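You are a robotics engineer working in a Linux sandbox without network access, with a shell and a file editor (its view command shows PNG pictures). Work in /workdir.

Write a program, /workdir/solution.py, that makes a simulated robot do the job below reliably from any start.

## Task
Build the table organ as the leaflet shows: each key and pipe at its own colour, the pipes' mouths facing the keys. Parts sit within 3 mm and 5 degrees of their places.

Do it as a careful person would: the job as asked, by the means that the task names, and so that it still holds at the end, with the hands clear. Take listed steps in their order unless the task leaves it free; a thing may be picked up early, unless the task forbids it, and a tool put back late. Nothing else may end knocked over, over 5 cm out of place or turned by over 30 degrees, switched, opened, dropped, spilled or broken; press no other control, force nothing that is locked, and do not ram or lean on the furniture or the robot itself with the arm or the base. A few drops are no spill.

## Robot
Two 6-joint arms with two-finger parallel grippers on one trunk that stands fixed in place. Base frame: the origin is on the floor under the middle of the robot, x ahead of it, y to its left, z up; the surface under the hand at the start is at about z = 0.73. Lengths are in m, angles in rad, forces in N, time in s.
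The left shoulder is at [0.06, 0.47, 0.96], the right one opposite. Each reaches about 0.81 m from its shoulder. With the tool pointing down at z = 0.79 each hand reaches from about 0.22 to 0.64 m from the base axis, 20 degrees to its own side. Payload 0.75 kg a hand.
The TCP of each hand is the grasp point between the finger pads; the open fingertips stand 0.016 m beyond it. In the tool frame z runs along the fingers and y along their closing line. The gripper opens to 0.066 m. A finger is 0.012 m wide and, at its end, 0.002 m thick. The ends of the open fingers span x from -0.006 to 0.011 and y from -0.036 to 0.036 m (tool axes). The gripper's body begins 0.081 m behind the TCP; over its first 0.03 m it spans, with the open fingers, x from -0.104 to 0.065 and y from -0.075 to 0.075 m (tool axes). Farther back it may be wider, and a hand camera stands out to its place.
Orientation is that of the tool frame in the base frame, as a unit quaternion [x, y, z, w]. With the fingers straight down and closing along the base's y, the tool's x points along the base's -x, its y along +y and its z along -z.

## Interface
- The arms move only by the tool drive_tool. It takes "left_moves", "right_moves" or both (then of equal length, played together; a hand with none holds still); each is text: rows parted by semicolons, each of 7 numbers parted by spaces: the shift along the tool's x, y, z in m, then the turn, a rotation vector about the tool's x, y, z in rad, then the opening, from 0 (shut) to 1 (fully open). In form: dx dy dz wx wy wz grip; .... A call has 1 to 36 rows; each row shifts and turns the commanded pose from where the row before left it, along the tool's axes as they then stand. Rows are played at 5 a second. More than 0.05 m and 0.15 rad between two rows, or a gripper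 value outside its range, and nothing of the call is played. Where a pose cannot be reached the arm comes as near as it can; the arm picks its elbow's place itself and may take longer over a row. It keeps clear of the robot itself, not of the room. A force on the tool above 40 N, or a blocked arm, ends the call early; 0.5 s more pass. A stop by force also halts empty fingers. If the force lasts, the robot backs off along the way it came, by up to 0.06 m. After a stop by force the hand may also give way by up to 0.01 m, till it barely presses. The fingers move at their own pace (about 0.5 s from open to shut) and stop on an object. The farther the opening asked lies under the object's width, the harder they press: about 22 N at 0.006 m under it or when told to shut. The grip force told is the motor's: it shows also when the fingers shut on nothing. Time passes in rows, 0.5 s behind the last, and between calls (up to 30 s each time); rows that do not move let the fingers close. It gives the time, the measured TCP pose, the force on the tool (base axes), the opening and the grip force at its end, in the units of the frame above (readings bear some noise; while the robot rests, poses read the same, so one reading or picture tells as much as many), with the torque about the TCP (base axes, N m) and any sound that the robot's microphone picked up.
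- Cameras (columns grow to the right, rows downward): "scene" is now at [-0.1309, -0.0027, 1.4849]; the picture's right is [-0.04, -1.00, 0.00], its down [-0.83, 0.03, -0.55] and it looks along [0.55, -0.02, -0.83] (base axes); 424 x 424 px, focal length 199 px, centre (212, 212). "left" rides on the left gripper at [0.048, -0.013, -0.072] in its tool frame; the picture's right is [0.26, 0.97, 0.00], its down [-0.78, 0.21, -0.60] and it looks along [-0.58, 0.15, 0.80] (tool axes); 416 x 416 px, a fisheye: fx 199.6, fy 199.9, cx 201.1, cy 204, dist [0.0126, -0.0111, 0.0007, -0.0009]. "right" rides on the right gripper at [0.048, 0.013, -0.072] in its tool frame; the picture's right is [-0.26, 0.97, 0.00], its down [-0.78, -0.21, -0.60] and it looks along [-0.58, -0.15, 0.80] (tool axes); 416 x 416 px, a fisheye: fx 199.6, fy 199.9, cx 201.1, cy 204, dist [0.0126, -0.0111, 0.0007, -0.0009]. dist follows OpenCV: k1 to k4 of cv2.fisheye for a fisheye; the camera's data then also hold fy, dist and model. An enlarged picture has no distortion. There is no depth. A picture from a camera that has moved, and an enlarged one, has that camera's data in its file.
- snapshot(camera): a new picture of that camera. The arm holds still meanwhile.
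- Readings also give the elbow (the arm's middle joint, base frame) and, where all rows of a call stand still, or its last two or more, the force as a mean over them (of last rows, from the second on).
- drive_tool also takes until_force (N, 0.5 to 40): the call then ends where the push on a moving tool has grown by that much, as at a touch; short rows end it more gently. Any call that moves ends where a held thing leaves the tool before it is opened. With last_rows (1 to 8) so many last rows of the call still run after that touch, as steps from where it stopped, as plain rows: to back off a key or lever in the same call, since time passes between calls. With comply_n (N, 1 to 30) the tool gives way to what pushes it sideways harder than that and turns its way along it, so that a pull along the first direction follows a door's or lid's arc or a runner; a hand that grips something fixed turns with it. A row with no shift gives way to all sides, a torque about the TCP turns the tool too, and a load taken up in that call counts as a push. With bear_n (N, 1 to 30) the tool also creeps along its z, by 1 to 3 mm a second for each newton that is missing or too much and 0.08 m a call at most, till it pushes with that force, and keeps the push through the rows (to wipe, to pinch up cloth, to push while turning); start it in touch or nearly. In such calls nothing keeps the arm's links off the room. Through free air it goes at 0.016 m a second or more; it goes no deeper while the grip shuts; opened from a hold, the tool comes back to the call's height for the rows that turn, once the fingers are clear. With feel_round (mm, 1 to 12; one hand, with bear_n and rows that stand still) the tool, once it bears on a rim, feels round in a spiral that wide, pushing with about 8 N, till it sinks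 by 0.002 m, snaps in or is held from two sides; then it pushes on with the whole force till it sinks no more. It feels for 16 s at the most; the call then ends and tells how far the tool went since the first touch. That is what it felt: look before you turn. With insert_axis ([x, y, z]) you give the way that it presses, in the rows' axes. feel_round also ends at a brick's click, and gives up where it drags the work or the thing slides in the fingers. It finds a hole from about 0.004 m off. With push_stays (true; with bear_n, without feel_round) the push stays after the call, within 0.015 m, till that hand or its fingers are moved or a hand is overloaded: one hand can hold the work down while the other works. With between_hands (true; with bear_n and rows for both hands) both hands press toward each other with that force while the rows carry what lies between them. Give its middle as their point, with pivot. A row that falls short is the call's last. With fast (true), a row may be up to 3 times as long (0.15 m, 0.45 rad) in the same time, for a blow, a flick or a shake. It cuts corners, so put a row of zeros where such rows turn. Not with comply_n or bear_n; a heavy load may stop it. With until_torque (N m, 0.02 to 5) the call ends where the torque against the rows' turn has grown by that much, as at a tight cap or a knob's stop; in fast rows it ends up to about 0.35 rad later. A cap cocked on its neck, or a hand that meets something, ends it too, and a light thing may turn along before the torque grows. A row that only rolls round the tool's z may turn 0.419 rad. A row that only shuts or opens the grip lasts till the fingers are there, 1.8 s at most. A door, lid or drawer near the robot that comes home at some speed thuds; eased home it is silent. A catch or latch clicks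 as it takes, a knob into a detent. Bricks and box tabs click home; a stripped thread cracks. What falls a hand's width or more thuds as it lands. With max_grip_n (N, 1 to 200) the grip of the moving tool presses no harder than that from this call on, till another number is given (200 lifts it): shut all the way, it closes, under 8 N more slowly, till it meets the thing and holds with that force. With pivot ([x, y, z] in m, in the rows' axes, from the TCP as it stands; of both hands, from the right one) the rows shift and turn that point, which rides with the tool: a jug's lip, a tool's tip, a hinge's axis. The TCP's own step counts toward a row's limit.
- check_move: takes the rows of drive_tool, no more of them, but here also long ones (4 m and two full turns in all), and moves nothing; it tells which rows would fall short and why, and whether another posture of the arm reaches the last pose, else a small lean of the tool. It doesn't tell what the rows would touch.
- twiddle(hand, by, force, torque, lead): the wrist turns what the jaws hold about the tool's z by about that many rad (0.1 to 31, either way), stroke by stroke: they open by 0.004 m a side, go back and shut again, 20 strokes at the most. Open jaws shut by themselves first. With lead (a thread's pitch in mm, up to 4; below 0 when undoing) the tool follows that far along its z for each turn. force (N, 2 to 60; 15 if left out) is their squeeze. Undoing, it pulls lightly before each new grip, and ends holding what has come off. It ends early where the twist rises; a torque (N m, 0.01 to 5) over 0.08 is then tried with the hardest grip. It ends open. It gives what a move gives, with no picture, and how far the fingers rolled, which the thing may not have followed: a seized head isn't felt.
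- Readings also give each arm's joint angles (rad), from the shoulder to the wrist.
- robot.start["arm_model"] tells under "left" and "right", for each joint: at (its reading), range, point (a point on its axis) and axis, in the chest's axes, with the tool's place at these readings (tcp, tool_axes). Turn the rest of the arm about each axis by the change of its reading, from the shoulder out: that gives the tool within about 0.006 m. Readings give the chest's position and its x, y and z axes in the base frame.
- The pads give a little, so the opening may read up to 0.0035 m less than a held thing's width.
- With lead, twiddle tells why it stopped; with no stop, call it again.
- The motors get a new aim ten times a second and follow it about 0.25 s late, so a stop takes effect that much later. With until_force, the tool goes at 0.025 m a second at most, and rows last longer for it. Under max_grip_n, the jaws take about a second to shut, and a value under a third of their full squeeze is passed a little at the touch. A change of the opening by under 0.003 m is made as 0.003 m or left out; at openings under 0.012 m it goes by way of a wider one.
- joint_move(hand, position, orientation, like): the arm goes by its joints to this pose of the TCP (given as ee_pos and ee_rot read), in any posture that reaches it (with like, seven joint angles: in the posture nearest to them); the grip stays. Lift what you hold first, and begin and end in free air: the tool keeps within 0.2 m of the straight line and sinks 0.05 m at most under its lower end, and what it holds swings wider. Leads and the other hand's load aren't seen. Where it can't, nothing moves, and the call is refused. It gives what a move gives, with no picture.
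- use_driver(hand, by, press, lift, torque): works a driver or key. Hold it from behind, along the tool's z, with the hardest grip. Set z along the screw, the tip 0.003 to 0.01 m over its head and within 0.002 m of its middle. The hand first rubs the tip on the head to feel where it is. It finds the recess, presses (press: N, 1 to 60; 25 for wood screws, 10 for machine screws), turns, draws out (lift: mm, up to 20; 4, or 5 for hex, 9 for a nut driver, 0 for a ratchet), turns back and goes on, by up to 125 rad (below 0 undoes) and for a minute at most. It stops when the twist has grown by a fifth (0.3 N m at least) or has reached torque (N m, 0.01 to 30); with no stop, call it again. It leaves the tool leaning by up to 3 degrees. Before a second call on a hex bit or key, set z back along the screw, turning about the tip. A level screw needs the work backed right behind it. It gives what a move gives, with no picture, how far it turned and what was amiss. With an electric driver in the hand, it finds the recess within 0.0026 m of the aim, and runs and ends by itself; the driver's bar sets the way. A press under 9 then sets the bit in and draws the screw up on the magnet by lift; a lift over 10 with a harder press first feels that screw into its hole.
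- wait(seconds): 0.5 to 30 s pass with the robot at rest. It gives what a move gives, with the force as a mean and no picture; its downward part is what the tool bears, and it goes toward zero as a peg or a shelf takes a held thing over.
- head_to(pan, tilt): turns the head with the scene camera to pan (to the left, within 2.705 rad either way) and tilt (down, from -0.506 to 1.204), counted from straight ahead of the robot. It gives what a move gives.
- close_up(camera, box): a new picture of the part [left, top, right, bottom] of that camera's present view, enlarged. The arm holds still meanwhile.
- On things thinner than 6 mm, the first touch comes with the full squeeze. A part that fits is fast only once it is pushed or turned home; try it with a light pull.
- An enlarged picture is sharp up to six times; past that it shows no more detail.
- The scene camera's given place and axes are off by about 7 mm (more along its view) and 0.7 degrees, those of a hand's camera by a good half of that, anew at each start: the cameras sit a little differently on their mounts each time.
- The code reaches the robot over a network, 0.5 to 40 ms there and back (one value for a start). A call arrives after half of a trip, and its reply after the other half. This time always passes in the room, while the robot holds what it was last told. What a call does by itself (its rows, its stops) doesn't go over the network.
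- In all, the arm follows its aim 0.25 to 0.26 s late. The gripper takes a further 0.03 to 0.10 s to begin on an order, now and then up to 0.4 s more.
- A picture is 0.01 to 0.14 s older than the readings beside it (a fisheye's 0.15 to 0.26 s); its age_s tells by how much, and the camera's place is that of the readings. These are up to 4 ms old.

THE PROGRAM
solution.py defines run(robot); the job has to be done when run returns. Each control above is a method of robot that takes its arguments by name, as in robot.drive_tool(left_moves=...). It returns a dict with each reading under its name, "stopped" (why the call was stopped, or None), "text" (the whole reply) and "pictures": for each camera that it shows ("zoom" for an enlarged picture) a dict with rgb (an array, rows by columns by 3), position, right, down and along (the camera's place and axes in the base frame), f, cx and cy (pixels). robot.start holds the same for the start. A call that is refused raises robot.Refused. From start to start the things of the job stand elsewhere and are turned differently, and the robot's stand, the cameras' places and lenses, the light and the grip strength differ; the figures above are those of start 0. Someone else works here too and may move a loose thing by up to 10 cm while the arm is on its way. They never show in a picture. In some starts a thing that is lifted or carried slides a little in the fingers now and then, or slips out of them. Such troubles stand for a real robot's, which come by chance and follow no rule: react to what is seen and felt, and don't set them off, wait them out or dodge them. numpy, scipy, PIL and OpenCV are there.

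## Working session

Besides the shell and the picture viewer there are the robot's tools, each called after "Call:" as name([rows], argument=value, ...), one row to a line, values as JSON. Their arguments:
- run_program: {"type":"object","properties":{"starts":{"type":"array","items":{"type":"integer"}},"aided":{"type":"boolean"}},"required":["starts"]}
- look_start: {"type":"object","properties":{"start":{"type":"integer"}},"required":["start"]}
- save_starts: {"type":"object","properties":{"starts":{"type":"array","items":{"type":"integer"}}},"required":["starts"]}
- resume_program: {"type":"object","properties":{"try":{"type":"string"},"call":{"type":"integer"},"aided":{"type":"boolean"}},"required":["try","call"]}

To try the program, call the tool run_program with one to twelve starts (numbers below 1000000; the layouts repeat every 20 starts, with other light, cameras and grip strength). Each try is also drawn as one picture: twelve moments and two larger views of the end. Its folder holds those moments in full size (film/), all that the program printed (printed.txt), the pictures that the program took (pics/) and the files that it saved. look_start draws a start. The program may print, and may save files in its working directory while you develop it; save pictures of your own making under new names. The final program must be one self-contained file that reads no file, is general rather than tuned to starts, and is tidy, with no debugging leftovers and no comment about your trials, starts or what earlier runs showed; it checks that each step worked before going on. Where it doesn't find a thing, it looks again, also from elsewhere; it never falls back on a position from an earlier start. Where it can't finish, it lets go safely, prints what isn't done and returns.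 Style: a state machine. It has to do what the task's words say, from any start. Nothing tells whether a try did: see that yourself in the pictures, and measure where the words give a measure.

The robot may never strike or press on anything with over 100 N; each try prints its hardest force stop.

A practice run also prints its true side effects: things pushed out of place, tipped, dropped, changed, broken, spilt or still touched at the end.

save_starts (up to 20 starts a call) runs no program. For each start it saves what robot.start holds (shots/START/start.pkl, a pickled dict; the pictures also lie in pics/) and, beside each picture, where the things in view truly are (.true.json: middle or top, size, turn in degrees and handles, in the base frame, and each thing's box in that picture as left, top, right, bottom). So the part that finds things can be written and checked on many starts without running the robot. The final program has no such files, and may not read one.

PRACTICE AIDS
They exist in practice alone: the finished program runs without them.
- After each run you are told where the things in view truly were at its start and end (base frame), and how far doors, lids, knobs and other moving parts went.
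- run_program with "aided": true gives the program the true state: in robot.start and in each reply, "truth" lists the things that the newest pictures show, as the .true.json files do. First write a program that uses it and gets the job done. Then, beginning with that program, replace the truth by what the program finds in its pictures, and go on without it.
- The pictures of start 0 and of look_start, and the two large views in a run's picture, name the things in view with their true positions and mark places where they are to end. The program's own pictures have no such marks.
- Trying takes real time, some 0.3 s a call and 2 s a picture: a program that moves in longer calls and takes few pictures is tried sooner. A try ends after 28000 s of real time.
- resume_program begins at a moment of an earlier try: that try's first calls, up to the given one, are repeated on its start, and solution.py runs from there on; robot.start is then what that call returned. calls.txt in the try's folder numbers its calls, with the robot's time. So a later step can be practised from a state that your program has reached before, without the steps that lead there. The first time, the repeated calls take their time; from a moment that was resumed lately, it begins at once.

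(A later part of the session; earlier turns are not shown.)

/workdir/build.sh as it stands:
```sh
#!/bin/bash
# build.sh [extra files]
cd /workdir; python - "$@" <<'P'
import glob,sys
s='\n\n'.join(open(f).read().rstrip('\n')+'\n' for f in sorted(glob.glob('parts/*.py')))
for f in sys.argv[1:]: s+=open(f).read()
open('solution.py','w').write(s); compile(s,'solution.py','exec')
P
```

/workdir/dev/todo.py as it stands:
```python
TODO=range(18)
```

```bash
cd /workdir && cat parts/40_arm.py parts/20_parts.py
```

```text
# ---------------------------------------------------------------- moving an arm

READING_STEP = 2 * np.pi / 4096
FRICTION = np.array([1.5, 1.1, 2.0, 3.0, 6.0, 3.0]) * 1e-3
FRICTION_PER_LOAD = np.array([0, 1.7, 1.6, 0, 0, 0]) * 1e-3
SAG_PER_LOAD = np.array([0, 2.95, 1.8, 0, 5.0, 0]) * 1e-3
LONGEST_MOVE = np.array([0.7, 0.7, 0.7, 1.0, 0.9, 1.8])
STRAIGHT_WRIST = 0.15
STRAIGHT_ELBOW = 0.25
FOLDED = (-0.6, 1.9, 0.0, 1.2, 0.0)


class Trouble(Exception):
    """A step didn't work."""


def allowed(q, margin=0.0):
    return bool((q > LOWEST - margin).all() and (q < HIGHEST + margin).all())


def partway(a, b, t):
    """Joint angles between two others, kept off the straight wrist, where a pose doesn't tell the two rolls apart."""
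    q = a + (b - a) * t
    q[4] = np.copysign(max(abs(q[4]), STRAIGHT_WRIST), q[4])
    return q


def gravity_load(side, q):
    """Rough torques (N m) that the arm's weight puts on its joints."""
    shoulder, (elbow, wrist, T) = shoulder_of(side), chain(side, q)
    across, forearm = Rz(SIDES[side] * q[0]) @ Y, (wrist - elbow) / FOREARM
    roll = SIDES[side] * forearm
    pitch = Rotation.from_rotvec(q[3] * roll).apply(across)
    joints = ((shoulder, Z), (shoulder, across), (elbow, across), (wrist, roll), (wrist, pitch), (wrist, SIDES[side] * T[:3, 2]))
    weights = ((1, 10, (shoulder + elbow) / 2), (2, 8, (elbow + wrist) / 2), (5, 9, apply(T, (-0.02, 0, -0.12))))
    return np.array([sum(w * np.cross(axis, Z) @ (centre - point) for last, w, centre in weights if j <= last)
                     for j, (point, axis) in enumerate(joints)])


def limb_box(a, b):
    return Boxes([pose(Rotation.align_vectors([b - a], [Z])[0].as_matrix(), (a + b) / 2)],
                 [(0.85 * LIMB_RADIUS, 0.85 * LIMB_RADIUS, np.linalg.norm(b - a) / 2)])


def arm_boxes(side, q, opening):
    elbow, wrist, T = chain(side, q)
    return (HAND_BODY + finger_boxes(opening)).moved(T) + limb_box(shoulder_of(side), elbow) + limb_box(elbow, wrist)


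def arm_room(side, q, points, obstacles, limit):
    """The clearance of the forearm and of points that ride with the tool, also from each other."""
    elbow, wrist, T = chain(side, q)
    bones, along = np.linspace(elbow, wrist, 11), (wrist - elbow) / FOREARM
    outer = apply(T, points[points[:, 2] > -0.146]) - elbow
    aside = np.linalg.norm(outer - np.clip(outer @ along, 0, FOREARM - 0.04)[:, None] * along, axis=1)
    return min(obstacles.clearance(apply(T, points), limit), obstacles.clearance(bones, limit + LIMB_RADIUS) - LIMB_RADIUS,
               3 * (aside.min() - LIMB_RADIUS))


class Arm:
    """One arm. Its joint angles q are the readings plus the calibrated offsets."""

    def __init__(self, robot, side):
        self.robot, self.side = robot, side
        self.mount = CAMERA_MOUNTS[side]
        self.offset, self.trim = np.zeros(6), np.zeros((2, 6))
        self.read = self.command = np.array(robot.start[side + "_joint angles"])[JOINTS] + READING_STEP / 2
        self.opening = self.width = robot.start[side + "_gripper_width"]
        self.way, self.settled = np.zeros(6), True
        self.part = self.grasp = self.planned = None
        self.learnt_at = self.read

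    @property
    def q(self):
        return self.read + self.offset

    @property
    def T(self):
        return tool_at(self.side, self.q)

    def boxes(self):
        return arm_boxes(self.side, self.q, self.width)

    def points(self):
        """Points of the hand and of what it holds, in the tool frame."""
        load = [apply(inv(self.grasp), self.part.surface)] if self.part else []
        return np.vstack([HAND_POINTS, finger_points(self.width)] + load)

    def note(self, reply):
        self.read = np.array(reply[self.side + "_joint angles"])[JOINTS] + READING_STEP / 2
        self.width = reply[self.side + "_gripper_width"]
        if self.part:
            self.part.T = self.T @ inv(self.grasp)

    def nearby(self, T, like):
        return [q for q in postures(self.side, T) if np.abs(q - like).max() < 1.3 and allowed(q, RESERVE)]

    def solve(self, T, like=None):
        """The joint angles for T that are nearest to like, or to the present ones."""
        like = self.q if like is None else like
        found = self.nearby(T, like)
        if not found:
            raise Trouble(f"the {self.side} arm can't reach there")
        return min(found, key=lambda q: np.abs(q - like).sum())

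    def aim(self, q, way):
        """The command that brings the joints to rest at q when each arrives in its direction way."""
        load = gravity_load(self.side, q)
        lead = way * (FRICTION + FRICTION_PER_LOAD * np.abs(load)) - SAG_PER_LOAD * load
        command = q - self.offset + lead + self.trim[(way > 0).astype(int), range(6)]
        return np.clip(command, LOWEST - 1.3 * RESERVE, HIGHEST + 1.3 * RESERVE)

    def move(self, q, way=None, splits=4):
        """One move by the joints, toward q. If it is refused, it is made in halves, and a short one as a row."""
        before = self.q
        way = np.where(q > before, 1.0, -1.0) if way is None else way
        command = self.aim(q, way)
        T = tool_at(self.side, command)
        try:
            reply = self.robot.joint_move(hand=self.side, position=T[:3, 3].tolist(), like=np.insert(command, 2, 0).tolist(),
                                          orientation=Rotation.from_matrix(T[:3, :3]).as_quat().tolist())
        except self.robot.Refused as refusal:
            if np.abs(q - before).max() < 0.15:
                self.drive([command])
            elif splits:
                self.move(partway(before, q, 0.5), splits=splits - 1)
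                self.move(q, way, splits - 1)
            else:
                raise Trouble(f"a move of the {self.side} arm was refused: {refusal}")
        else:
            self.arrive(reply, command)
        self.way = way
        if np.abs(q - self.q).max() > 0.08:
            raise Trouble(f"the {self.side} arm fell short")

    def arrive(self, reply, command):
        self.note(reply)
        self.command, self.settled = self.read if reply["stopped"] else command, False
        if reply["stopped"]:
            raise Trouble(f"the {self.side} arm was stopped: {reply['stopped']}")

    def unlock(self):
        """Frees an elbow that has passed through its straight posture, which only one long move does."""
        if self.q[2] < STRAIGHT_ELBOW:
            self.move(np.r_[self.q[0], FOLDED], splits=0)

    def settle(self):
        if not self.settled:
            self.note(self.robot.wait(seconds=0.5))
            self.settled = True

    def step(self, q, way=None):
        """Moves to q and comes to rest. What a joint misses by is learnt for its next move in that direction."""
        before = self.q
        self.move(q, way)
        self.settle()
        learn = np.flatnonzero(self.way * (self.q - before) > (3e-3 if way is None else -1e-3))
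        gain = 0.5 if np.abs(q - self.learnt_at).max() < 0.1 else 0.8
        self.trim[(self.way[learn] > 0).astype(int), learn] += gain * (q - self.q)[learn]
        self.trim, self.learnt_at = np.clip(self.trim, -0.02, 0.02), q

    def follow(self, path):
        for q in path:
            start = self.q
            count = max(1, int(np.ceil(np.abs((q - start) / LONGEST_MOVE).max())))
            for k in range(1, count):
                self.move(partway(start, q, k / count))
            self.move(q)

    def way_along(self, T, direction):
        """The direction in which each joint turns when the tool goes on from T in a direction."""
        q = self.solve(T)
        return np.where(q > self.solve(shift(*-0.005 * direction) @ T, q), 1.0, -1.0)

    def approach(self, T, direction, way):
        """Comes to T with every joint arriving in its direction way, which makes small corrections exact."""
        q = self.solve(T)
        behind = way * (q - self.q)
        if (behind < np.where(way == self.way, -0.4e-3, 2e-3)).any():
            self.move(self.solve(shift(*-0.004 * direction) @ T, q) - 4e-3 * way)
        self.step(q, way)

    def drive(self, commands):
        """Plays rows through the given joint commands."""
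        poses = [tool_at(self.side, self.command)]
        for T in (tool_at(self.side, c) for c in commands):
            last, count = poses[-1], int(max(np.array(apart(poses[-1], T)) / (0.04, 0.12))) + 1
            poses += [between(last, T, k / count) for k in range(1, count + 1)]
        grip = min(self.opening / FULL_OPENING, 1)
        rows = [" ".join(f"{v:.6f}" for v in (*to_twist(inv(A) @ B), grip)) for A, B in zip(poses, poses[1:])]
        self.arrive(self.robot.drive_tool(**{self.side + "_moves": "; ".join(rows)}), commands[-1])

    def glide(self, goal, pace=0.012, way=None):
        """A straight move of the tool to goal, by at most pace a row."""
        start, q = self.T, self.q
        distance, angle = apart(start, goal)
        count = int(np.clip(np.ceil(max(distance / pace, angle / 0.08)), 1, 30))
        path = [q] + [q := self.solve(between(start, goal, k / count), q) for k in range(1, count + 1)]
        ways = [np.where(b > a, 1.0, -1.0) if way is None else way for a, b in zip(path, path[1:])]
        self.way = ways[-1]
        self.drive([self.aim(q, w) for q, w in zip(path, ways[:1] + ways)])

    def feel_in(self):
        """Presses the held part down and feels round until it sinks."""
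        reply = self.robot.drive_tool(**{self.side + "_moves": "0 0 0 0 0 0 0; 0 0 0 0 0 0 0"}, bear_n=10, feel_round=3,
                                      insert_axis=(-Z @ self.T[:3, :3]).tolist())
        self.note(reply)
        if reply["stopped"]:
            self.command = self.read
        self.drive([self.aim(self.solve(raised(self.T, -0.002)), self.way)] * 2)

    def grip(self, opening):
        self.opening = min(opening, FULL_OPENING)
        self.drive([self.command] * 2)
# ---------------------------------------------------------------- the parts

PIXEL_ORIGIN = 0.5
FISHEYE_RIM = 1.02
HAND_SHADOW = ((0.06, 0.115), (0.85, 0.0))
EDGE_STEP = 1.0 * MM
EDGE_NOISE = 0.5
EDGE_RUN = 45

# Colour in percent of the table's white; its range in the two colour ratios, in shade and in glare.
VIVID = (0.13, 0.18, 0.55, 0.25)
PAINTS = {
    "red": ((85, 29, 27), VIVID), "orange": ((103, 57, 24), VIVID), "yellow": ((99, 86, 26), VIVID),
    "green": ((38, 74, 34), VIVID), "teal": ((22, 66, 68), (0.2, 0.16, 0.55, 0.25)),
    "blue": ((26, 43, 83), VIVID), "purple": ((55, 34, 75), VIVID), "pink": ((100, 62, 80), VIVID),
    "ivory": ((108, 106, 102), (0.07, 0.1, 0.55, 0.25)),
    "teak": ((66, 42, 30), (0.14, 0.18, 0.45, 0.3)),
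    "pine": ((90, 76, 51), (0.08, 0.12, 0.5, 0.3)),
    "oak": ((68, 53, 37), (0.07, 0.1, 0.35, 0.2)),
    "grey": ((85, 85, 85), (0.06, 0.1, 0.4, 0.12)),
    "black": ((22, 22, 23), (0.2, 0.18, 1.0, 0.5)),
    "hole": ((24, 13, 7), (0.5, 0.6, 1.5, 0.6)),
    "dark": ((22, 21, 20), (1.5, 1.5, 1.5, 0.6)),
    "bore": ((48, 39, 23), (0.15, 0.25, 0.9, 0.35)),
}
PAINT = {name: i for i, name in enumerate(PAINTS)}
BLACK = PAINT["black"]
COLOURS = list(PAINTS)[:8]


class Shape:
    """A part's solid boxes and its edges, each with the two faces that meet in it. Built in mm."""

    def __init__(self):
        self.rows, self.boxes = [], Boxes()

    def edge(self, a, b, faces, smooth=False):
        """faces: for each side its normal, its direction away from the edge, and its paint."""
        a, b = np.array(a) * MM, np.array(b) * MM
        length = np.linalg.norm(b - a)
        for rank, s in enumerate(np.arange(1.2 * MM, length - 1.1 * MM, EDGE_STEP)):
            self.rows.append((a + (b - a) * s / length, (b - a) / length, rank, faces, smooth))

    def solid(self, lo, hi):
        self.boxes += Boxes.of((np.array(lo) * MM, np.array(hi) * MM))

    def block(self, lo, hi, paint, omit=(), **face_paints):
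        """A box with its edges; omit names faces (as "+z") whose edges don't show."""
        self.solid(lo, hi)
        ends = np.array([lo, hi], float)
        for k in range(3):
            i, j = (k + 1) % 3, (k + 2) % 3
            for si, sj in ((0, 0), (0, 1), (1, 0), (1, 1)):
                names = ["-+"[si] + "xyz"[i], "-+"[sj] + "xyz"[j]]
                if set(names) & set(omit):
                    continue
                a, b = ends.copy()
                a[i] = b[i] = ends[si, i]
                a[j] = b[j] = ends[sj, j]
                ni, nj = np.eye(3)[i] * (2 * si - 1), np.eye(3)[j] * (2 * sj - 1)
                paints = [face_paints.get(FACE_NAMES[n], paint) for n in names]
                self.edge(a, b, ((ni, -nj, paints[0]), (nj, -ni, paints[1])))

    def seam(self, a, b, normal, toward, paint, other):
        """The border between two paints on one face; paint lies toward the given direction."""
        self.edge(a, b, ((normal, toward, paint), (normal, -toward, other)))

    def patch(self, centre, u, v, paint, ground):
        """A rectangle with the half sides u and v on a face whose normal is u x v."""
        centre, u, v = np.array([centre, u, v], float)
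        normal = np.cross(u, v) / np.linalg.norm(np.cross(u, v))
        for out, side in ((u, v), (-u, v), (v, u), (-v, u)):
            self.seam(centre + out - side, centre + out + side, normal, -out / np.linalg.norm(out), paint, ground)

    def ring(self, centre, diameter, paint, ground, through=False):
        """A round hole in an upper face. What shows through an open one is unknown."""
        count = max(12, int(np.pi * diameter * MM / EDGE_STEP))
        for rank in range(count):
            out = Rz(2 * np.pi * rank / count) @ X
            inside = (-Z, -out, paint) if through else (Z, -out, paint)
            point = (np.array(centre) + out * diameter / 2) * MM
            self.rows.append((point, np.cross(Z, out), rank, ((Z, out, ground), inside), False))

    def rod(self, diameter, bottom, top, paint):
        """A round rod along z, which shows only by its outline."""
        for a in np.arange(12) * 30 * DEG:
            out, n1, n2 = (Rz(a + d) @ X for d in (0, -15 * DEG, 15 * DEG))
            faces = ((n1, np.cross(n1, Z), paint), (n2, np.cross(Z, n2), paint))
            self.edge(out * diameter / 2 + bottom * Z, out * diameter / 2 + top * Z, faces, smooth=True)

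    def done(self):
        self.points, self.tangents, self.ranks, self.smooth = (np.array([r[k] for r in self.rows]) for k in (0, 1, 2, 4))
        self.normals, self.inward = (np.array([[f[k] for f in r[3]] for r in self.rows]) for k in range(2))
        self.paints = np.array([[PAINT[f[2]] for f in r[3]] for r in self.rows])
        return self

    def joined(self, other, T, edges):
        """This shape with the solids, and perhaps the edges, of another one at T."""
        both = copy(self)
        both.boxes = self.boxes + other.boxes.moved(T)
        if edges:
            added = {"points": apply(T, other.points), "ranks": other.ranks, "smooth": other.smooth, "paints": other.paints}
            added.update({name: getattr(other, name) @ T[:3, :3].T for name in ("tangents", "normals", "inward")})
            for name, values in added.items():
                setattr(both, name, np.concatenate([getattr(self, name), values]))
        return both


FACE_NAMES = {"-x": "left", "+x": "right", "-y": "front", "+y": "back", "-z": "under", "+z": "top"}
NOTE_X = (np.arange(8) - 3.5) * 36
SEMITONES = np.array([0, 2, 4, 5, 7, 9, 11, 12])
PIPE_HEIGHTS = 54 + 156 * 2 ** (-SEMITONES / 12)
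PIPE_WIDTHS = 26 - 0.8 * np.arange(8)
CHEST_HEIGHT = 66
LIP_HEIGHT = 56 * MM
KEY_Y, RAIL_Y, RACK_Y, SLOT_X = -40, -8, 56, 158
STAND_HOLES = np.array(list(product((-87, -29, 29, 87), (-36.5, 36.5), (6,)))) * MM
ORGAN = np.array([(x, y, z) for x in (-175, 175) for y in (-85, 85) for z in (-CHEST_HEIGHT, 205)]) * MM


def chest_shape():
    """The origin is the middle of the top; the keys lie toward -y and red toward -x."""
    s = Shape()
    s.block((-175, -85, -10), (175, 85, 0), "teak", omit=("-z",))
    s.block((-174.4, -84.5, -32), (174.4, 84.5, -10), "teak", omit=("-z", "+z"))
    s.block((-174.4, -84, -64), (174.4, 84, -54), "teak", omit=("+z",))
    s.solid((-170, -80, -54), (170, 80, -32))
    for x, colour in zip(NOTE_X, COLOURS):
        s.ring((x, RACK_Y, 0), 10.4, "hole", "teak")
        for side in (-1, 1):
            s.seam((x + 13.15 * side, -84.7, -31), (x + 13.15 * side, -84.7, -15), -Y, -side * X, colour, "teak")
    for x in (-SLOT_X, SLOT_X):
        for y in (RAIL_Y, RACK_Y):
            s.patch((x, y, 0), 6.4 * X, 16.4 * Y, "hole", "teak")
    return s.done()


def stand_shape():
    s = Shape()
    s.block((-115, -62, 0), (115, 62, 38), "oak")
    return s.done()


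def key_shape(colour):
    """The origin is the middle of the underside; the ivory lies toward -y."""
    s = Shape()
    s.block((-10, -44, 0), (10, 44, 14), colour, omit=("+z",))
    s.block((-10, -44.8, 14), (10, -10, 16), "ivory", omit=("-z", "+y"), left=colour, right=colour, front=colour)
    s.seam((-10, -10, 16), (10, -10, 16), Z, -Y, "ivory", colour)
    for side in (-1, 1):
        s.edge((10 * side, -10, 14), (10 * side, 44, 14), ((Z, -side * X, colour), (side * X, -Z, colour)))
    s.edge((-10, 44, 14), (10, 44, 14), ((Z, -Y, colour), (Y, -Z, colour)))
    for y in (2, 32):
        s.ring((0, y, 14), 5.7, "dark", colour)
    return s.done()


def bridge_shape(paint, legs, height, hole=0, rounding=0.0):
    """The rail or the rack: a bar along x on two feet. The origin lies midway between their soles."""
    s = Shape()
    s.block(np.array([-164, -16, legs]) + rounding, np.array([164, 16, height]) - rounding, paint)
    for x in (-SLOT_X, SLOT_X):
        s.block((x - 6, -16, 0.5), (x + 6, 16, legs), "teak", omit=("+z",))
    for x in NOTE_X if hole else ():
        s.ring((x, 0, height), hole, paint, paint, through=True)
    return s.done()


def pipe_shape(colour, width, height):
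    """The origin is the tip of the foot; the mouth faces -y."""
    s, w = Shape(), width / 2
    s.block((-w, -w, 46), (w, w, height), "pine")
    s.block((-w + 0.3, -w - 3, 47), (w - 0.3, -w, 65), colour, omit=("+y",))
    s.patch((0, 0, height), (w - 3) * X, (w - 3) * Y, "bore", "pine")
    for z, toward in ((height - 18, Z), (height - 4, -Z)):
        s.seam((-w, -w, z), (w, -w, z), -Y, toward, colour, "pine")
    s.rod(14.8, 18, 46, "teak")
    s.rod(10, 1.5, 10.5, "teak")
    s.solid((-3.4, -3.4, 0), (3.4, 3.4, 18))
    s.solid((-5, -5, 18), (5, 5, 46))
    return s.done()


def finger_outline(opening):
    """The fingers' straight edges that their own camera sees, in the tool frame."""
    s, facing = Shape(), np.array([0.6, 0, -0.8])
    for side in (-1, 1):
        tip, corner, root, outer, flank = (
            np.array([(8.75, 0, 16.2), (-0.95, 0, 16.2), (-24.13, 6.47, -48), (8.6, 2.85, 16.2), (14.94, 15.19, -14)])
            + Y * opening / MM / 2) * (1, side, 1)
        for a, b, inward in ((tip, corner, side * Y), (corner, root, side * Y), (outer, flank, -side * Y - Z)):
            s.edge(a, b, ((facing, inward, "black"), (-facing, inward, "black")))
    return s.done()
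```

```bash
cd /workdir && cat mp.sh && cat mock.py && cat parts/25_things.py
```

```text
#!/bin/bash
# mp.sh layouts: pipes' final holds in the mock logs
for n in "$@"; do echo -n "$n: "; awk '/ pipe:/{f=1} f' tmp/mock_${n}_0.txt | sed -E 's/ q\[[^]]*\]//g; s/\[ */[/g; s/\. / /g; s/\.\]/]/g; s/  */ /g; s/-0([] ])/0\1/g; s/ cost/ c/g; s/right/R/g; s/left/L/g; s/tip\[[^]]*\] //g; s/.*\|.*/ h/; s/\[[0-9]+\] (...).* pipe:.*/; \1/; s/ next//; s/gap14 //; s/Setback.*/ S/; s/The organ.*//; s/.*## .*/ #/' | paste -sd' ' | sed 's/  */ /g' | cut -c1-330; done
# kinematic stand-in for the robot: python mock.py [-v] [slip=p] [move=p] layout[:seed]...
exec(open('f2.py').read().split("if __name__")[0])
import io,contextlib,traceback
FRICTION=FRICTION*0; FRICTION_PER_LOAD=FRICTION*0; SAG_PER_LOAD=FRICTION*0; READING_STEP=0
OPT=dict(slip=0.,move=0.,lean=.1,jam=.05)
class Mock:
    class Refused(Exception): pass
    def __init__(s,n,seed):
        s.rng=np.random.default_rng(seed*100+n); w=world(n); s.W=w.scene; s.start=w.robot.start; s.calls=0; s.hits={}; s.events=[]
        s.q={a:np.array(s.start[a+'_joint angles'])[JOINTS] for a in SIDES}; s.w={a:.066 for a in SIDES}; s.held={a:None for a in SIDES}
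        s.T={t.name:t for t in [s.W.chest,s.W.stand]+s.W.parts}; s.moved=False; s.order=[]
        for p in s.W.parts:
            while p.T is None: s.scatter(p,np.array([.4,-.35]),.1,True)
    def ev(s,t): s.events.append(t); print('   ## %d %s'%(s.calls,t))
    def reply(s,stopped=None):
        s.calls+=1; r={'stopped':stopped,'text':''}
        for a in SIDES: r[a+'_joint angles']=np.insert(s.q[a],2,0); r[a+'_gripper_width']=s.w[a]
        return r
    def others(s,*but): return sum((t.boxes() for t in s.T.values() if t not in but),DECK)
    def scatter(s,p,xy,sd,rest=False):
        for k in range(3000):
            r=p.rests[0] if rest or p.kind!='pipe' and s.rng.random()<.35 else p.falls[s.rng.integers(len(p.falls))]
            yaw=yaw_of(p.T)+s.rng.normal(0,.3+k/300) if p.T is not None and p.kind=='bridge' else s.rng.uniform(-4,4)
            T=flat(*xy+s.rng.normal(0,sd*(1+k/100),2),TABLE,yaw)@r.T@shift(*-p.surface.mean(0)*(r.axis is Z)); P=apply(T,p.surface)
            if P[:,0].min()>.25 and P[:,0].max()<.72 and np.abs(P[:,1]).max()<.55 and s.others(p).clearance(P)>.002 and p.shape.boxes.moved(T).clearance(apply(s.W.chest.T,s.W.chest.surface))>0: p.T=T; return
    def setq(s,a,q):
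        s.q[a]=q; T=tool_at(a,q); h=s.held[a]; o='left' if a=='right' else 'right'
        if h and h[0].name=='chest':
            c=h[0]; hd=apply(h[1],FINGERTIP); st=(apply(T,FINGERTIP)-apply(c.T,hd))*[1,1,0]; s.W.put(c,trailed(c.T,hd,st))
        elif h: h[0].T=T@inv(h[1])
        mine=[h[0]] if h else []; pts=np.vstack([HAND_POINTS,finger_points(s.w[a])])
        for t in s.T.values():
            if t in mine or t.T is None: continue
            d=min(t.boxes().clearance(apply(T,pts),.01),t.boxes().clearance(np.linspace(*chain(a,q)[:2],11),.06)-LIMB_RADIUS)
            if t.name=='chest' and s.w[a]<.0185 and not h and abs(s.w[a]-.0176)<.001: d+=.012
            if h and h[0].name!='chest' and t.name not in('chest','pipe stand','pipe rack'): d=min(d,t.boxes().clearance(apply(h[0].T,h[0].surface),.01))
            if d<-.002: s.hit(a,t.name,d)
        d=arm_room(a,q,pts,arm_boxes(o,s.q[o],s.w[o])+FIXTURES+DECK,.01)
        if d<-.002: s.hit(a,'robot',d)
    def hit(s,a,n,d):
        k=(a,n,s.calls//10)
        if k not in s.hits: s.ev('HIT %s %s %.0f'%(a,n,d*1e3))
        s.hits[k]=d
    def slip(s,a):
        h=s.held[a]
        if h and h[0].name!='chest' and not all(s.held.values()) and h[0].T[2,3]>.77 and s.rng.random()<OPT['slip'] and sum('slip' in e for e in s.events)<3:
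            s.held[a]=None; s.w[a]=0.; s.scatter(h[0],apply(h[0].T,h[0].surface).mean(0)[:2],.025); s.ev('slip '+h[0].name); return 'left the tool'
    def joint_move(s,hand,position,orientation,like):
        a,b=s.q[hand],np.array(like)[JOINTS]
        if not s.moved and s.rng.random()<OPT['move'] and np.abs(a-b).max()>.3:
            c=[t for t in s.T.values() if getattr(t,'seat',None) is None and getattr(t,'kind','')!='pipe' and t is not s.W.stand and not any(h and h[0] is t for h in s.held.values()) and not s.W.riders(t)]
            for k in range(200 if c else 0):
                t=c[s.rng.integers(len(c))]; T=shift(*s.rng.uniform(-.07,.07,2))@t.T@flat(0,0,0,s.rng.normal(0,.2)); P=apply(T,t.surface)
                if P[:,0].min()>.25 and P[:,0].max()<.74 and (s.others(t)+sum((arm_boxes(x,s.q[x],.066) for x in SIDES),arm_boxes(hand,b,.066))).clearance(P)>.012: t.T=T; s.moved=True; s.ev('moved '+t.name); break
        for t in np.linspace(0,1,int(np.abs(b-a).max()/.08)+2)[1:]: s.setq(hand,a+t*(b-a))
        return s.reply(s.slip(hand))
    def drive_tool(s,**k):
        (a,txt),=k.items(); a=a[:-6]; T=tool_at(a,s.q[a]); rows=[np.array(r.split(),float) for r in txt.split(';')]
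        if len(rows)>36 or any(np.linalg.norm(r[:3])>.05 or np.linalg.norm(r[3:6])>.15 for r in rows): raise s.Refused('rows')
        for r in rows:
            T=T@from_twist(r[:6]); qs=postures(a,T)
            if np.abs(r[:6]).max()>1e-5: s.setq(a,min(qs,key=lambda q:np.abs(q-s.q[a]).sum()))
            s.fingers(a,r[6]*FULL_OPENING)
        return s.reply(s.slip(a) if len(rows)>2 else None)
    def fingers(s,a,w):
        T=tool_at(a,s.q[a]); h=s.held[a]
        if h and w>s.w[a]:
            s.held[a]=None; s.w[a]=w; p=h[0]
            if p.name=='chest' or any(x and x[0] is p for x in s.held.values()): return
            D=inv(s.W.chest.T)@p.T; H=p.home_near(D); m=apply(D,p.feet)-apply(H,p.feet)
            if np.abs(m[:,:2]).max()<.0025 and m[:,2].max()<.009 and apart(D,H)[1]<.2:
                p.seat=H@pose(Rx(2.2*DEG)) if p.kind=='pipe' and s.rng.random()<OPT['lean'] else H; p.T=s.W.chest.T@p.seat; s.order.append(s.W.parts.index(p)); return
            for r in p.rests*(p.kind!='pipe')+p.falls:
                F=p.T@inv(r.T)
                if tilt_of(F)<30*DEG and apply(p.T,p.surface)[:,2].min()<TABLE+.006: p.T=levelled(F,TABLE)@r.T; return
            s.scatter(p,p.T[:2,3],.02); s.ev('let fall '+p.name)
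        elif not h:
            if w<s.w[a]-1e-4 and w<.005:
                pad=apply(T,FINGERTIP-Z*.003)
                for t in s.W.parts+[s.W.chest]:
                    i=t.boxes().distances(pad).argmin()
                    if t.boxes().distances(pad)[i]<.004:
                        g=inv(t.T)@T
                        if t.name=='chest': s.w[a]=.0104
                        else:
                            g=t.squared(g); t.seat=None; ax=np.abs(g[:3,1]).argmax(); s.w[a]=(.0145 if t.kind=='key' and ax==2 else 2*t.shape.boxes.half[0][ax])-.001; t.T=T@inv(g)
                        s.held[a]=(t,g); return
            s.w[a]=w
    def wait(s,seconds): return s.reply()
    def head_to(s,**k): return s.reply()
def _hand(sc,arm):
    arm.settle(); sc.robot.calls+=1; v=copy(sc.lens[arm.side]); v.T=arm.T@arm.mount; v.cov=HAND_ERROR; return v
def _aim(sc):
    sc.lens={k:View(p,sc.white[k]) for k,p in sc.robot.start['pictures'].items()}; v=sc.head=copy(sc.lens['scene'])
    v.T=v.read=pose(np.array([[0,-1,0],[-np.sin(.9),0,-np.cos(.9)],[np.cos(.9),0,-np.sin(.9)]]).T,v.T[:3,3]); v.focal=v.focal*3.3; v.centre=np.array([636.,300.]); v.image=np.zeros((600,1272,1),'u1'); v.cov=spread(1.5,.15)
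def _measure(sc,view,thing,cov,T=None,least=.5,in_hand=False):
    R=sc.robot; T=thing.T if T is None else T; true=R.T[thing.name].T; seen=inv(view.T)@T; cov=cov if in_hand else cov+carried(view.cov,seen)
    if getattr(thing,'kind','')=='bridge': true=min((true,true@pose(Rz(np.pi))),key=lambda A:apart(A,T)[1])
    share=.95; cover=sc.cover(view,thing); shape=sc.shape_of(thing); best=min([np.eye(4)]+thing.twins,key=lambda w:apart(true@w,T)[1])
    if not np.allclose(best,np.eye(4)): true=true@best; share=.75
    line=Outline(view,shape,inv(view.T)@true,cover); n=(line.inner!=line.outer).sum(); xi=to_twist(inv(T)@true); S=np.linalg.inv(cov+spread(1,.4))
    if n<21 or xi@S@xi>30: return None
    J=edge_jacobian(view,line,inv(view.T)@true)*np.sqrt(line.weight)[:,None]
    return Fit(true@from_twist(R.rng.normal(0,[.00015]*3+[.0005]*3)),J.T@J,true,np.linalg.inv(cov+1e-14*np.eye(6)),int(n*share),n)
def _find(sc,view,thing,fallen=False):
    T=sc.robot.T[thing.name].T
    if tilt_of(T)>.5 and not fallen: return None
    if tilt_of(T)>.5 and thing.twins and sc.robot.rng.random()<.4:
        ok=[T@w for w in thing.twins if abs((T@w)[2,2]-T[2,2])<.1]; T=ok[sc.robot.rng.integers(len(ok))]
    f=_measure(sc,view,thing,ROUGHLY,T)
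    if f: f.share=.9
    return f
def _offsets(sc,sights,head=None):
    if head: sc.calibrated=True; sc.chest.T=sc.robot.W.chest.T.copy()
def _count(sc,*a): sc.robot.calls+=1; return sc.head
Scene.hand_view=_hand; Scene.aim_head=_aim; Scene.head_view=_count; Scene.overview=_count; Scene.measure=_measure; Scene.find=_find; Scene.fit_offsets=_offsets; Scene.fit_mount=lambda *a:None
def _clutter(sc,v): sc.clutter=Boxes.of(((.78,-.6,TABLE),(.9,.6,1.)))
Scene.mark_clutter=_clutter
def _wrap(cls,name,after):
    old=getattr(cls,name)
    def new(*a,**k):
        r=old(*a,**k); after(r,*a,**k); return r
    setattr(cls,name,new)
def _desc(h): g=h.grasp.T; return '%s tip%s z%s q%s gap%.0f cost%.2f'%(h.arm.side,(apply(g,FINGERTIP)*1e3).round(0),g[:3,2].round(1),h.qs[0].round(1),h.gap*1e3,h.cost)
_wrap(Planner,'first_hold',lambda h,s,p:print('[%d] %s:'%(s.scene.robot.calls,p.name),_desc(h)))
_wrap(Planner,'next_holds',lambda hs,s,a:(print('  next',' | '.join(_desc(h) for h in hs)),s.scene.robot.events.append('swap') if len(hs)==2 else 0))
_wrap(Planner,'pull',lambda r,s:r and s.scene.robot.ev('pull %s'%((r[1].T-r[0].T)[:2,3]*1e3).round(0)))
_wrap(Worker,'set_down',lambda r,w,a,k:w.robot.ev('aside'))
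_wrap(Job,'count',lambda r,j,t:isinstance(t,(Trouble,str)) or traceback.print_exc(file=sys.stdout))
def trial(n,seed,verbose):
    R=Mock(n,seed); t=time.time(); buf=io.StringIO()
    with contextlib.redirect_stdout(buf):
        try: J=Job(R); J.run()
        except Exception: traceback.print_exc(file=sys.stdout)
    txt=buf.getvalue(); open('tmp/mock_%d_%d.txt'%(n,seed),'w').write(txt)
    bad=[p.name for p in R.W.parts if p.seat is None or not in_place(p,p.seat)]; E=R.events
    from collections import Counter
    print('%d:%d'%(n,seed),'OK' if not bad else 'FAIL %s'%bad[:3],'calls',R.calls,'%.0fs'%(time.time()-t),'swaps',E.count('swap'),'aside',E.count('aside'),[e for e in E if e not in('swap','aside')][:8],
          dict(Counter(l[9:60] for l in txt.splitlines() if l.startswith('Setback') and not any(w in l for w in('left the tool',"pipe doesn't sit")))),'TRACEBACK'*('Traceback' in txt),flush=True)
    if verbose: print(txt)
    return R,J
if __name__=='__main__':
    for a in sys.argv[1:]:
        if '=' in a: OPT[a.split('=')[0]]=float(a.split('=')[1])
        elif a!='-v': trial(int(a.split(':')[0]),int((a+':0').split(':')[1]),'-v' in sys.argv)
class Grasp:
    """A tool pose in a part's frame, the part's width between the fingers, and how awkward the hold is.

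    A grasp that leans off the part's faces holds it askew, somewhere between itself and the grasp square.
    """

    def __init__(self, T, width, cost=0.0):
        self.T, self.width, self.cost, self.square = T, width, cost, self
        self.body = apply(T, -0.1 * Z)

    @property
    def leans(self):
        return self.square is not self


def grasps_on(spots, axis, width, approach, tilts, leans=()):
    """Grasps that close along an axis, or lean off it, with the fingertips as deep as the spots (mm, with a cost)."""
    found = []
    for (spot, cost), tilt, closing in product(spots, tilts, (axis, -axis)):
        for lean in (0, *leans):
            turn = Rotation.from_rotvec(np.cross(axis, approach) * lean * DEG) * Rotation.from_rotvec(axis * tilt * DEG)
            y, z = turn.apply([closing, approach])
            R = np.column_stack([np.cross(y, z), y, z])
            corner = 5.2 * abs(np.sin(tilt * DEG)) + 0.3 * width * abs(np.sin(lean * DEG))
            T = pose(R, (spot - corner * approach) * MM - R @ FINGERTIP)
            found.append(Grasp(T, width * MM, cost + (tilt / 70) ** 2 + abs(lean) / 8))
            if lean:
                found[-1].square = found[-2].square
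    return found


class Rest:
    """A way to rest, and the patch of paint (at mark, in mm) by which the thing is then found."""

    def __init__(self, R, height, paint, mark, axis=None, length=0):
        self.T, self.paint, self.mark = pose(R, Z * height * MM), paint, np.array(mark) * MM
        self.axis, self.length = axis, length * MM


class Thing:
    """Something on the table. T is its pose in the base frame, or None while that isn't known.

    rests are the ways in which it is laid out, falls those in which it may land. Once it has been
    lost from sight after being handled, it is unsure which of its look-alike turns, the twins, it has.
    """

    def __init__(self, name, shape, rests, falls=()):
        self.name, self.shape, self.rests, self.falls = name, shape, rests, list(falls)
        self.surface = shape.boxes.surface(0.015)
        self.T, self.handled, self.unsure, self.twins = None, False, False, []

    def boxes(self):
        return Boxes() if self.T is None else self.shape.boxes.moved(self.T)


class Part(Thing):
    """A thing with a home (in the chest's frame), which its feet enter straight down over depth.

    seat is its pose on the chest once it is built in. spare grasps serve when it has fallen over.
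    core is a point midway between each pair of faces that the fingers may grip.
    """

    def __init__(self, kind, name, shape, rests, falls, home, depth, feet, grasps, spare, core, turns=()):
        super().__init__(name, shape, rests, falls)
        self.core = np.array(core) * MM
        self.twins = [pose(R, self.core - R @ self.core) for R in turns]
        self.kind, self.depth, self.feet, self.grasps, self.spare = kind, depth * MM, np.array(feet) * MM, grasps, spare
        self.square = [g for g in grasps if not g.leans]
        self.homes = [flat(*np.array(home) * MM, yaw) for yaw in ((0, np.pi) if kind == "bridge" else (0,))]
        self.seat, self.step = None, 0

    def home_near(self, D):
        return min(self.homes, key=lambda home: apart(home, D)[1])

    def locks(self, other):
        """Whether this part, once seated, keeps another from being lifted out."""
        return self.name == "key rail" and other.kind == "key" or self.kind == "pipe" and other.name == "pipe rack"

    def squared(self, T):
        """The tool pose T on this part as the flat pads make it: square to two faces, with the part in their middle."""
        line, tip = max((X, Y, Z, -X, -Y, -Z), key=lambda axis: axis @ T[:3, 1]), apply(T, FINGERTIP)
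        R = Rotation.align_vectors([line], [T[:3, 1]])[0].as_matrix() @ T[:3, :3]
        return pose(R, tip + line * (line @ (self.core - tip)) - R @ FINGERTIP)


def make_chest():
    return Thing("chest", chest_shape(), [Rest(np.eye(3), CHEST_HEIGHT, "teak", (0, 0, -8), X, 360)])


def wall_grasps():
    """Grasps of the chest by the wall between a slot and the end beside it."""
    spots = [((side * (SLOT_X + 11.7), y, -7), 0) for side in (-1, 1) for y in (RAIL_Y, RACK_Y)]
    return grasps_on(spots, X, 10.6, -Z, (0, -15, 15, -30, 30))


def make_stand():
    return Thing("pipe stand", stand_shape(), [Rest(np.eye(3), 0, "oak", (0, 0, 30), X, 230)])


def camera_height(grasp):
    return apply(grasp.T, CAMERA_MOUNTS["left"][:3, 3] * (1, 0, 1))[2]


def make_key(i):
    """From a grasp that holds the hand's camera low, little but the key's end is seen."""
    colour, tilts, along = COLOURS[i], (0, -12, 12, -24, 24, -34, 34, -44, 44), (-32, -14, 10, 32)
    grasps = grasps_on([((0, y, 4.5), abs(y) / 200) for y in along], X, 20, -Z, tilts, (-12, 12))
    for end in (-1, 1):
        grasps += grasps_on([((0, 32 * end, 4.5), 0.2)], X, 20, -Z, (-54 * end, -64 * end))
    for grasp in grasps:
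        grasp.cost += max(0, 2 - camera_height(grasp) / 0.03) ** 2
    grasps = [grasp for grasp in grasps if camera_height(grasp.square) > 0.028]
    spare = grasps_on([((0, y, 11), 0) for y in along], X, 20, Z, tilts[:7])
    for side in (-1, 1):
        spare += grasps_on([((-5 * side, y, 7), 0) for y in (-28, 10, 32)], Z, 15, -side * X, tilts[:7])
    rests = [Rest(np.eye(3), 0, colour, (0, y, 11), Y, length) for y, length in ((17, 55), (8, 80))]
    falls = [Rest(Ry(side * 90 * DEG), 10, colour, (-6 * side, 0, 7), Y, 88) for side in (-1, 1)]
    falls.append(Rest(Ry(np.pi), 15.5, colour, (0, 0, 3), Y, 88))
    return Part("key", colour + " key", key_shape(colour), rests, falls, (NOTE_X[i], KEY_Y, 0), 12,
                [(0, 2, 0), (0, 32, 0)], grasps, spare, (0, 0, 7.3), (Rx(np.pi), Ry(np.pi), Rz(np.pi)))


def make_bridge(name, paint, legs, height, y, **finish):
    tilts, along = (0, -15, 15, -30, 30, -42, 42, -52, 52), (0, -36, 36, -72, 72)
    grasps = grasps_on([((x, 0, legs - 4), (x / 80) ** 2) for x in along], Y, 32, -Z, tilts, (-12, 12))
    spare = grasps_on([((x, 0, height - 2.5), (x / 80) ** 2) for x in along], Y, 32, Z, tilts[:5])
    for side in (-1, 1):
        spots = [((x, -4 * side, (legs + height) / 2), (x / 80) ** 2) for x in along]
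        spare += grasps_on(spots, Z, height - legs, -side * Y, tilts[:5])
    rests = [Rest(np.eye(3), 0, paint, (0, 0, height - 2), X, 328)]
    falls = [Rest(Rx(side * 90 * DEG), 16, paint, (0, 6 * side, height - 4), X, 328) for side in (-1, 1)]
    falls.append(Rest(Rx(np.pi), height, paint, (0, 0, legs + 2), X, 304))
    return Part("bridge", name, bridge_shape(paint, legs, height, **finish), rests, falls, (0, y, -10), 10,
                [-SLOT_X * X, SLOT_X * X], grasps, spare, (0, 0, (legs + height) / 2))


def make_pipe(i):
    colour, width, height = COLOURS[i], PIPE_WIDTHS[i], PIPE_HEIGHTS[i]
    tilts = (0, -20, 20, -35, 35, -50, 50, -65, 65, -80, 80)
    spots = [((0, 0, height - d), d / 200) for d in (20, 40, 62)]
    grasps = grasps_on(spots, X, width, -Z, tilts) + grasps_on(spots, Y, width, -Z, tilts)
    for side in (-1, 1):
        shallow = [((0, -4.5 * side, height - d), 0.3) for d in (20, 40)]
        grasps += grasps_on(shallow, X, width, -Z, side * np.array([50, 65, 80]))
    spare = []
    for axis, approach in ((X, Y), (X, -Y), (Y, X), (Y, -X)):
        spots = [(z * Z + (width / 2 - 6) * approach, 0) for z in (75, height / 2 + 23, height - 20)]
        spare += grasps_on(spots, axis, width, approach, tilts[:5])
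    rests = [Rest(np.eye(3), 6, colour, (0, -width / 2, height - 11), None, width)]
    falls = [Rest(Rx(90 * DEG) @ Rz(k * 90 * DEG), width / 2, "pine", (0, 0, height / 2 + 23), Z, height - 46) for k in range(4)]
    return Part("pipe", colour + " pipe", pipe_shape(colour, width, height), rests, falls, (NOTE_X[i], RACK_Y, -10), 40,
                [(0, 0, 0), (0, 0, 30)], grasps, spare, (0, 0, 0), [Rz(k * 90 * DEG) for k in (1, 2, 3)])


def make_parts():
    """All parts, in the leaflet's order and numbered by its steps."""
    rail = make_bridge("key rail", "black", 27, 37, RAIL_Y, rounding=0.45)
    rack = make_bridge("pipe rack", "pine", 32, 40, RACK_Y, hole=15.8)
    keys, pipes = [make_key(i) for i in range(8)], [make_pipe(i) for i in range(8)]
    steps = keys[:4], keys[4:], [rail], [rack], pipes[:4], pipes[4:]
    for number, step in enumerate(steps):
        for part in step:
            part.step = number
    return sum(steps, [])
```

```bash
cd /workdir && ./build.sh dev/debug.py dev/todo.py; ls tmp/mock_* ; ./mp.sh 0 4 7 9 10 11 12 16; grep -n "Setback" tmp/mock_9_0.txt | head
```

```text
tmp/mock_0_0.txt
tmp/mock_10_0.txt
tmp/mock_11_0.txt
tmp/mock_12_0.txt
tmp/mock_13_0.txt
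tmp/mock_14_0.txt
tmp/mock_15_0.txt
tmp/mock_16_0.txt
tmp/mock_17_0.txt
tmp/mock_18_0.txt
tmp/mock_19_0.txt
tmp/mock_1_0.txt
tmp/mock_2_0.txt
tmp/mock_3_0.txt
tmp/mock_4_0.txt
tmp/mock_5_0.txt
tmp/mock_6_0.txt
tmp/mock_7_0.txt
tmp/mock_8_0.txt
tmp/mock_9_0.txt
0: ; red h R z[0 -0.6 -0.8] c0.58 ; ora L z[-0.9 0 -0.4] c3.54 ; yel h h L z[-0.8 0 -0.6] c1.70 ; gre L z[-0.6 0 -0.8] c1.90 ; tea L z[-0.6 0 -0.8] c0.54 ; blu L z[-0.3 0 -0.9] c0.39 ; pur L z[-0.3 0 -0.9] c0.34 ; pin L z[-0.3 0 -0.9] c0.34 
4: ; gre h R z[-0.9 0 -0.4] c1.38 ; yel L z[0 0.9 -0.4] gap5 c4.05 ; ora L z[0 0.8 -0.6] gap9 c5.40 ; red L z[0.6 0 -0.8] c0.65 ; tea h R z[-0.8 0 -0.6] c0.77 ; blu h R z[-0.8 0 -0.6] c0.60 ; pur h R z[-0.8 0 -0.6] c0.62 ; pin h R z[-0.6 0 -0.8] c0.47 
7: ; gre h R z[-0.9 0 -0.4] c1.31 ; yel L z[0 0.9 -0.4] gap5 c3.33 ; ora L z[0 0.8 -0.6] gap5 c4.02 ; red L z[0.9 0 -0.4] c0.90 ; tea h R z[-0.8 0 -0.6] c0.74 ; blu h R z[-0.8 0 -0.6] c0.60 ; pur h R z[-0.8 0 -0.6] c0.62 ; pin h R z[-0.6 0 -0.8] c0.45 
9: ; gre L z[0 0 -1] c1.06 ; yel h h L z[0.3 0 -0.9] c0.39 ; red L z[0.3 0 -0.9] c0.51 ; ora L z[0 0 -1] c0.55 S L z[0 0 -1] c1.80 S L z[0 0 -1] c3.05 S L z[0 0 -1] c4.30 S L z[0 0 -1] c5.55 S L z[0 0 -1] c6.80 ; tea L z[0 0 -1] c4.05 ; pin h h L z[0 -0.8 -0.6] c0.95 ; pur L z[0.3 0 -0.9] c2.55 ; blu L z[0.3 0 -0.9] c3.02 
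10: ; red L z[0 1 -0.2] c2.14 ; ora h R z[-1 0 -0.2] c3.76 ; yel R z[-0.9 0 -0.4] c0.95 ; gre h R z[-0.8 0 -0.6] c0.73 ; tea h R z[-0.8 0 -0.6] c0.64 ; blu R z[-0.8 0 -0.6] c0.95 ; pur h R z[-0.8 0 -0.6] c0.59 ; pin h R z[-0.6 0 -0.8] c0.43 
11: ; yel L z[0 0.6 -0.8] c0.80 ; ora L z[0 0.9 -0.4] gap9 c6.56 ; red L z[0 0.6 -0.8] gap5 c3.99 ; gre h R z[-0.9 0 -0.4] c2.07 ; tea h R z[-0.9 0 -0.4] c1.08 ; blu h R z[-0.8 0 -0.6] c0.61 ; pur h R z[-0.8 0 -0.6] c0.61 ; pin h R z[-0.6 0 -0.8] c0.46 
12: ; gre h R z[-0.9 0 -0.4] c1.75 ; yel L z[0 0.9 -0.4] gap5 c3.94 ; ora L z[0.8 0 -0.6] c2.11 ; red L z[0.9 0 -0.4] c0.95 ; tea h R z[-0.9 0 -0.4] c1.14 ; blu h R z[-0.8 0 -0.6] c0.71 ; pur h R z[-0.8 0 -0.6] c0.62 ; pin h R z[-0.8 0 -0.6] c0.62 
16: ; gre h R z[0 0.9 -0.4] c0.99 ; yel L z[0 0.9 -0.4] gap5 c4.16 ; ora L z[0.6 0 -0.8] c0.59 ; red L z[0.3 0 -0.9] c0.69 ; tea h R z[-0.9 0 -0.4] c1.22 ; blu h R z[-0.9 0 -0.4] c0.78 ; pur h R z[-0.8 0 -0.6] c0.62 ; pin h R z[-0.8 0 -0.6] c0.63 
22:Setback: the pink key can't be taken to its place as it is held.
40:Setback: the left arm finds no free way.
42:Setback: the left arm finds no free way.
44:Setback: the left arm finds no free way.
46:Setback: the left arm finds no free way.
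48:Setback: the left arm finds no free way.
```

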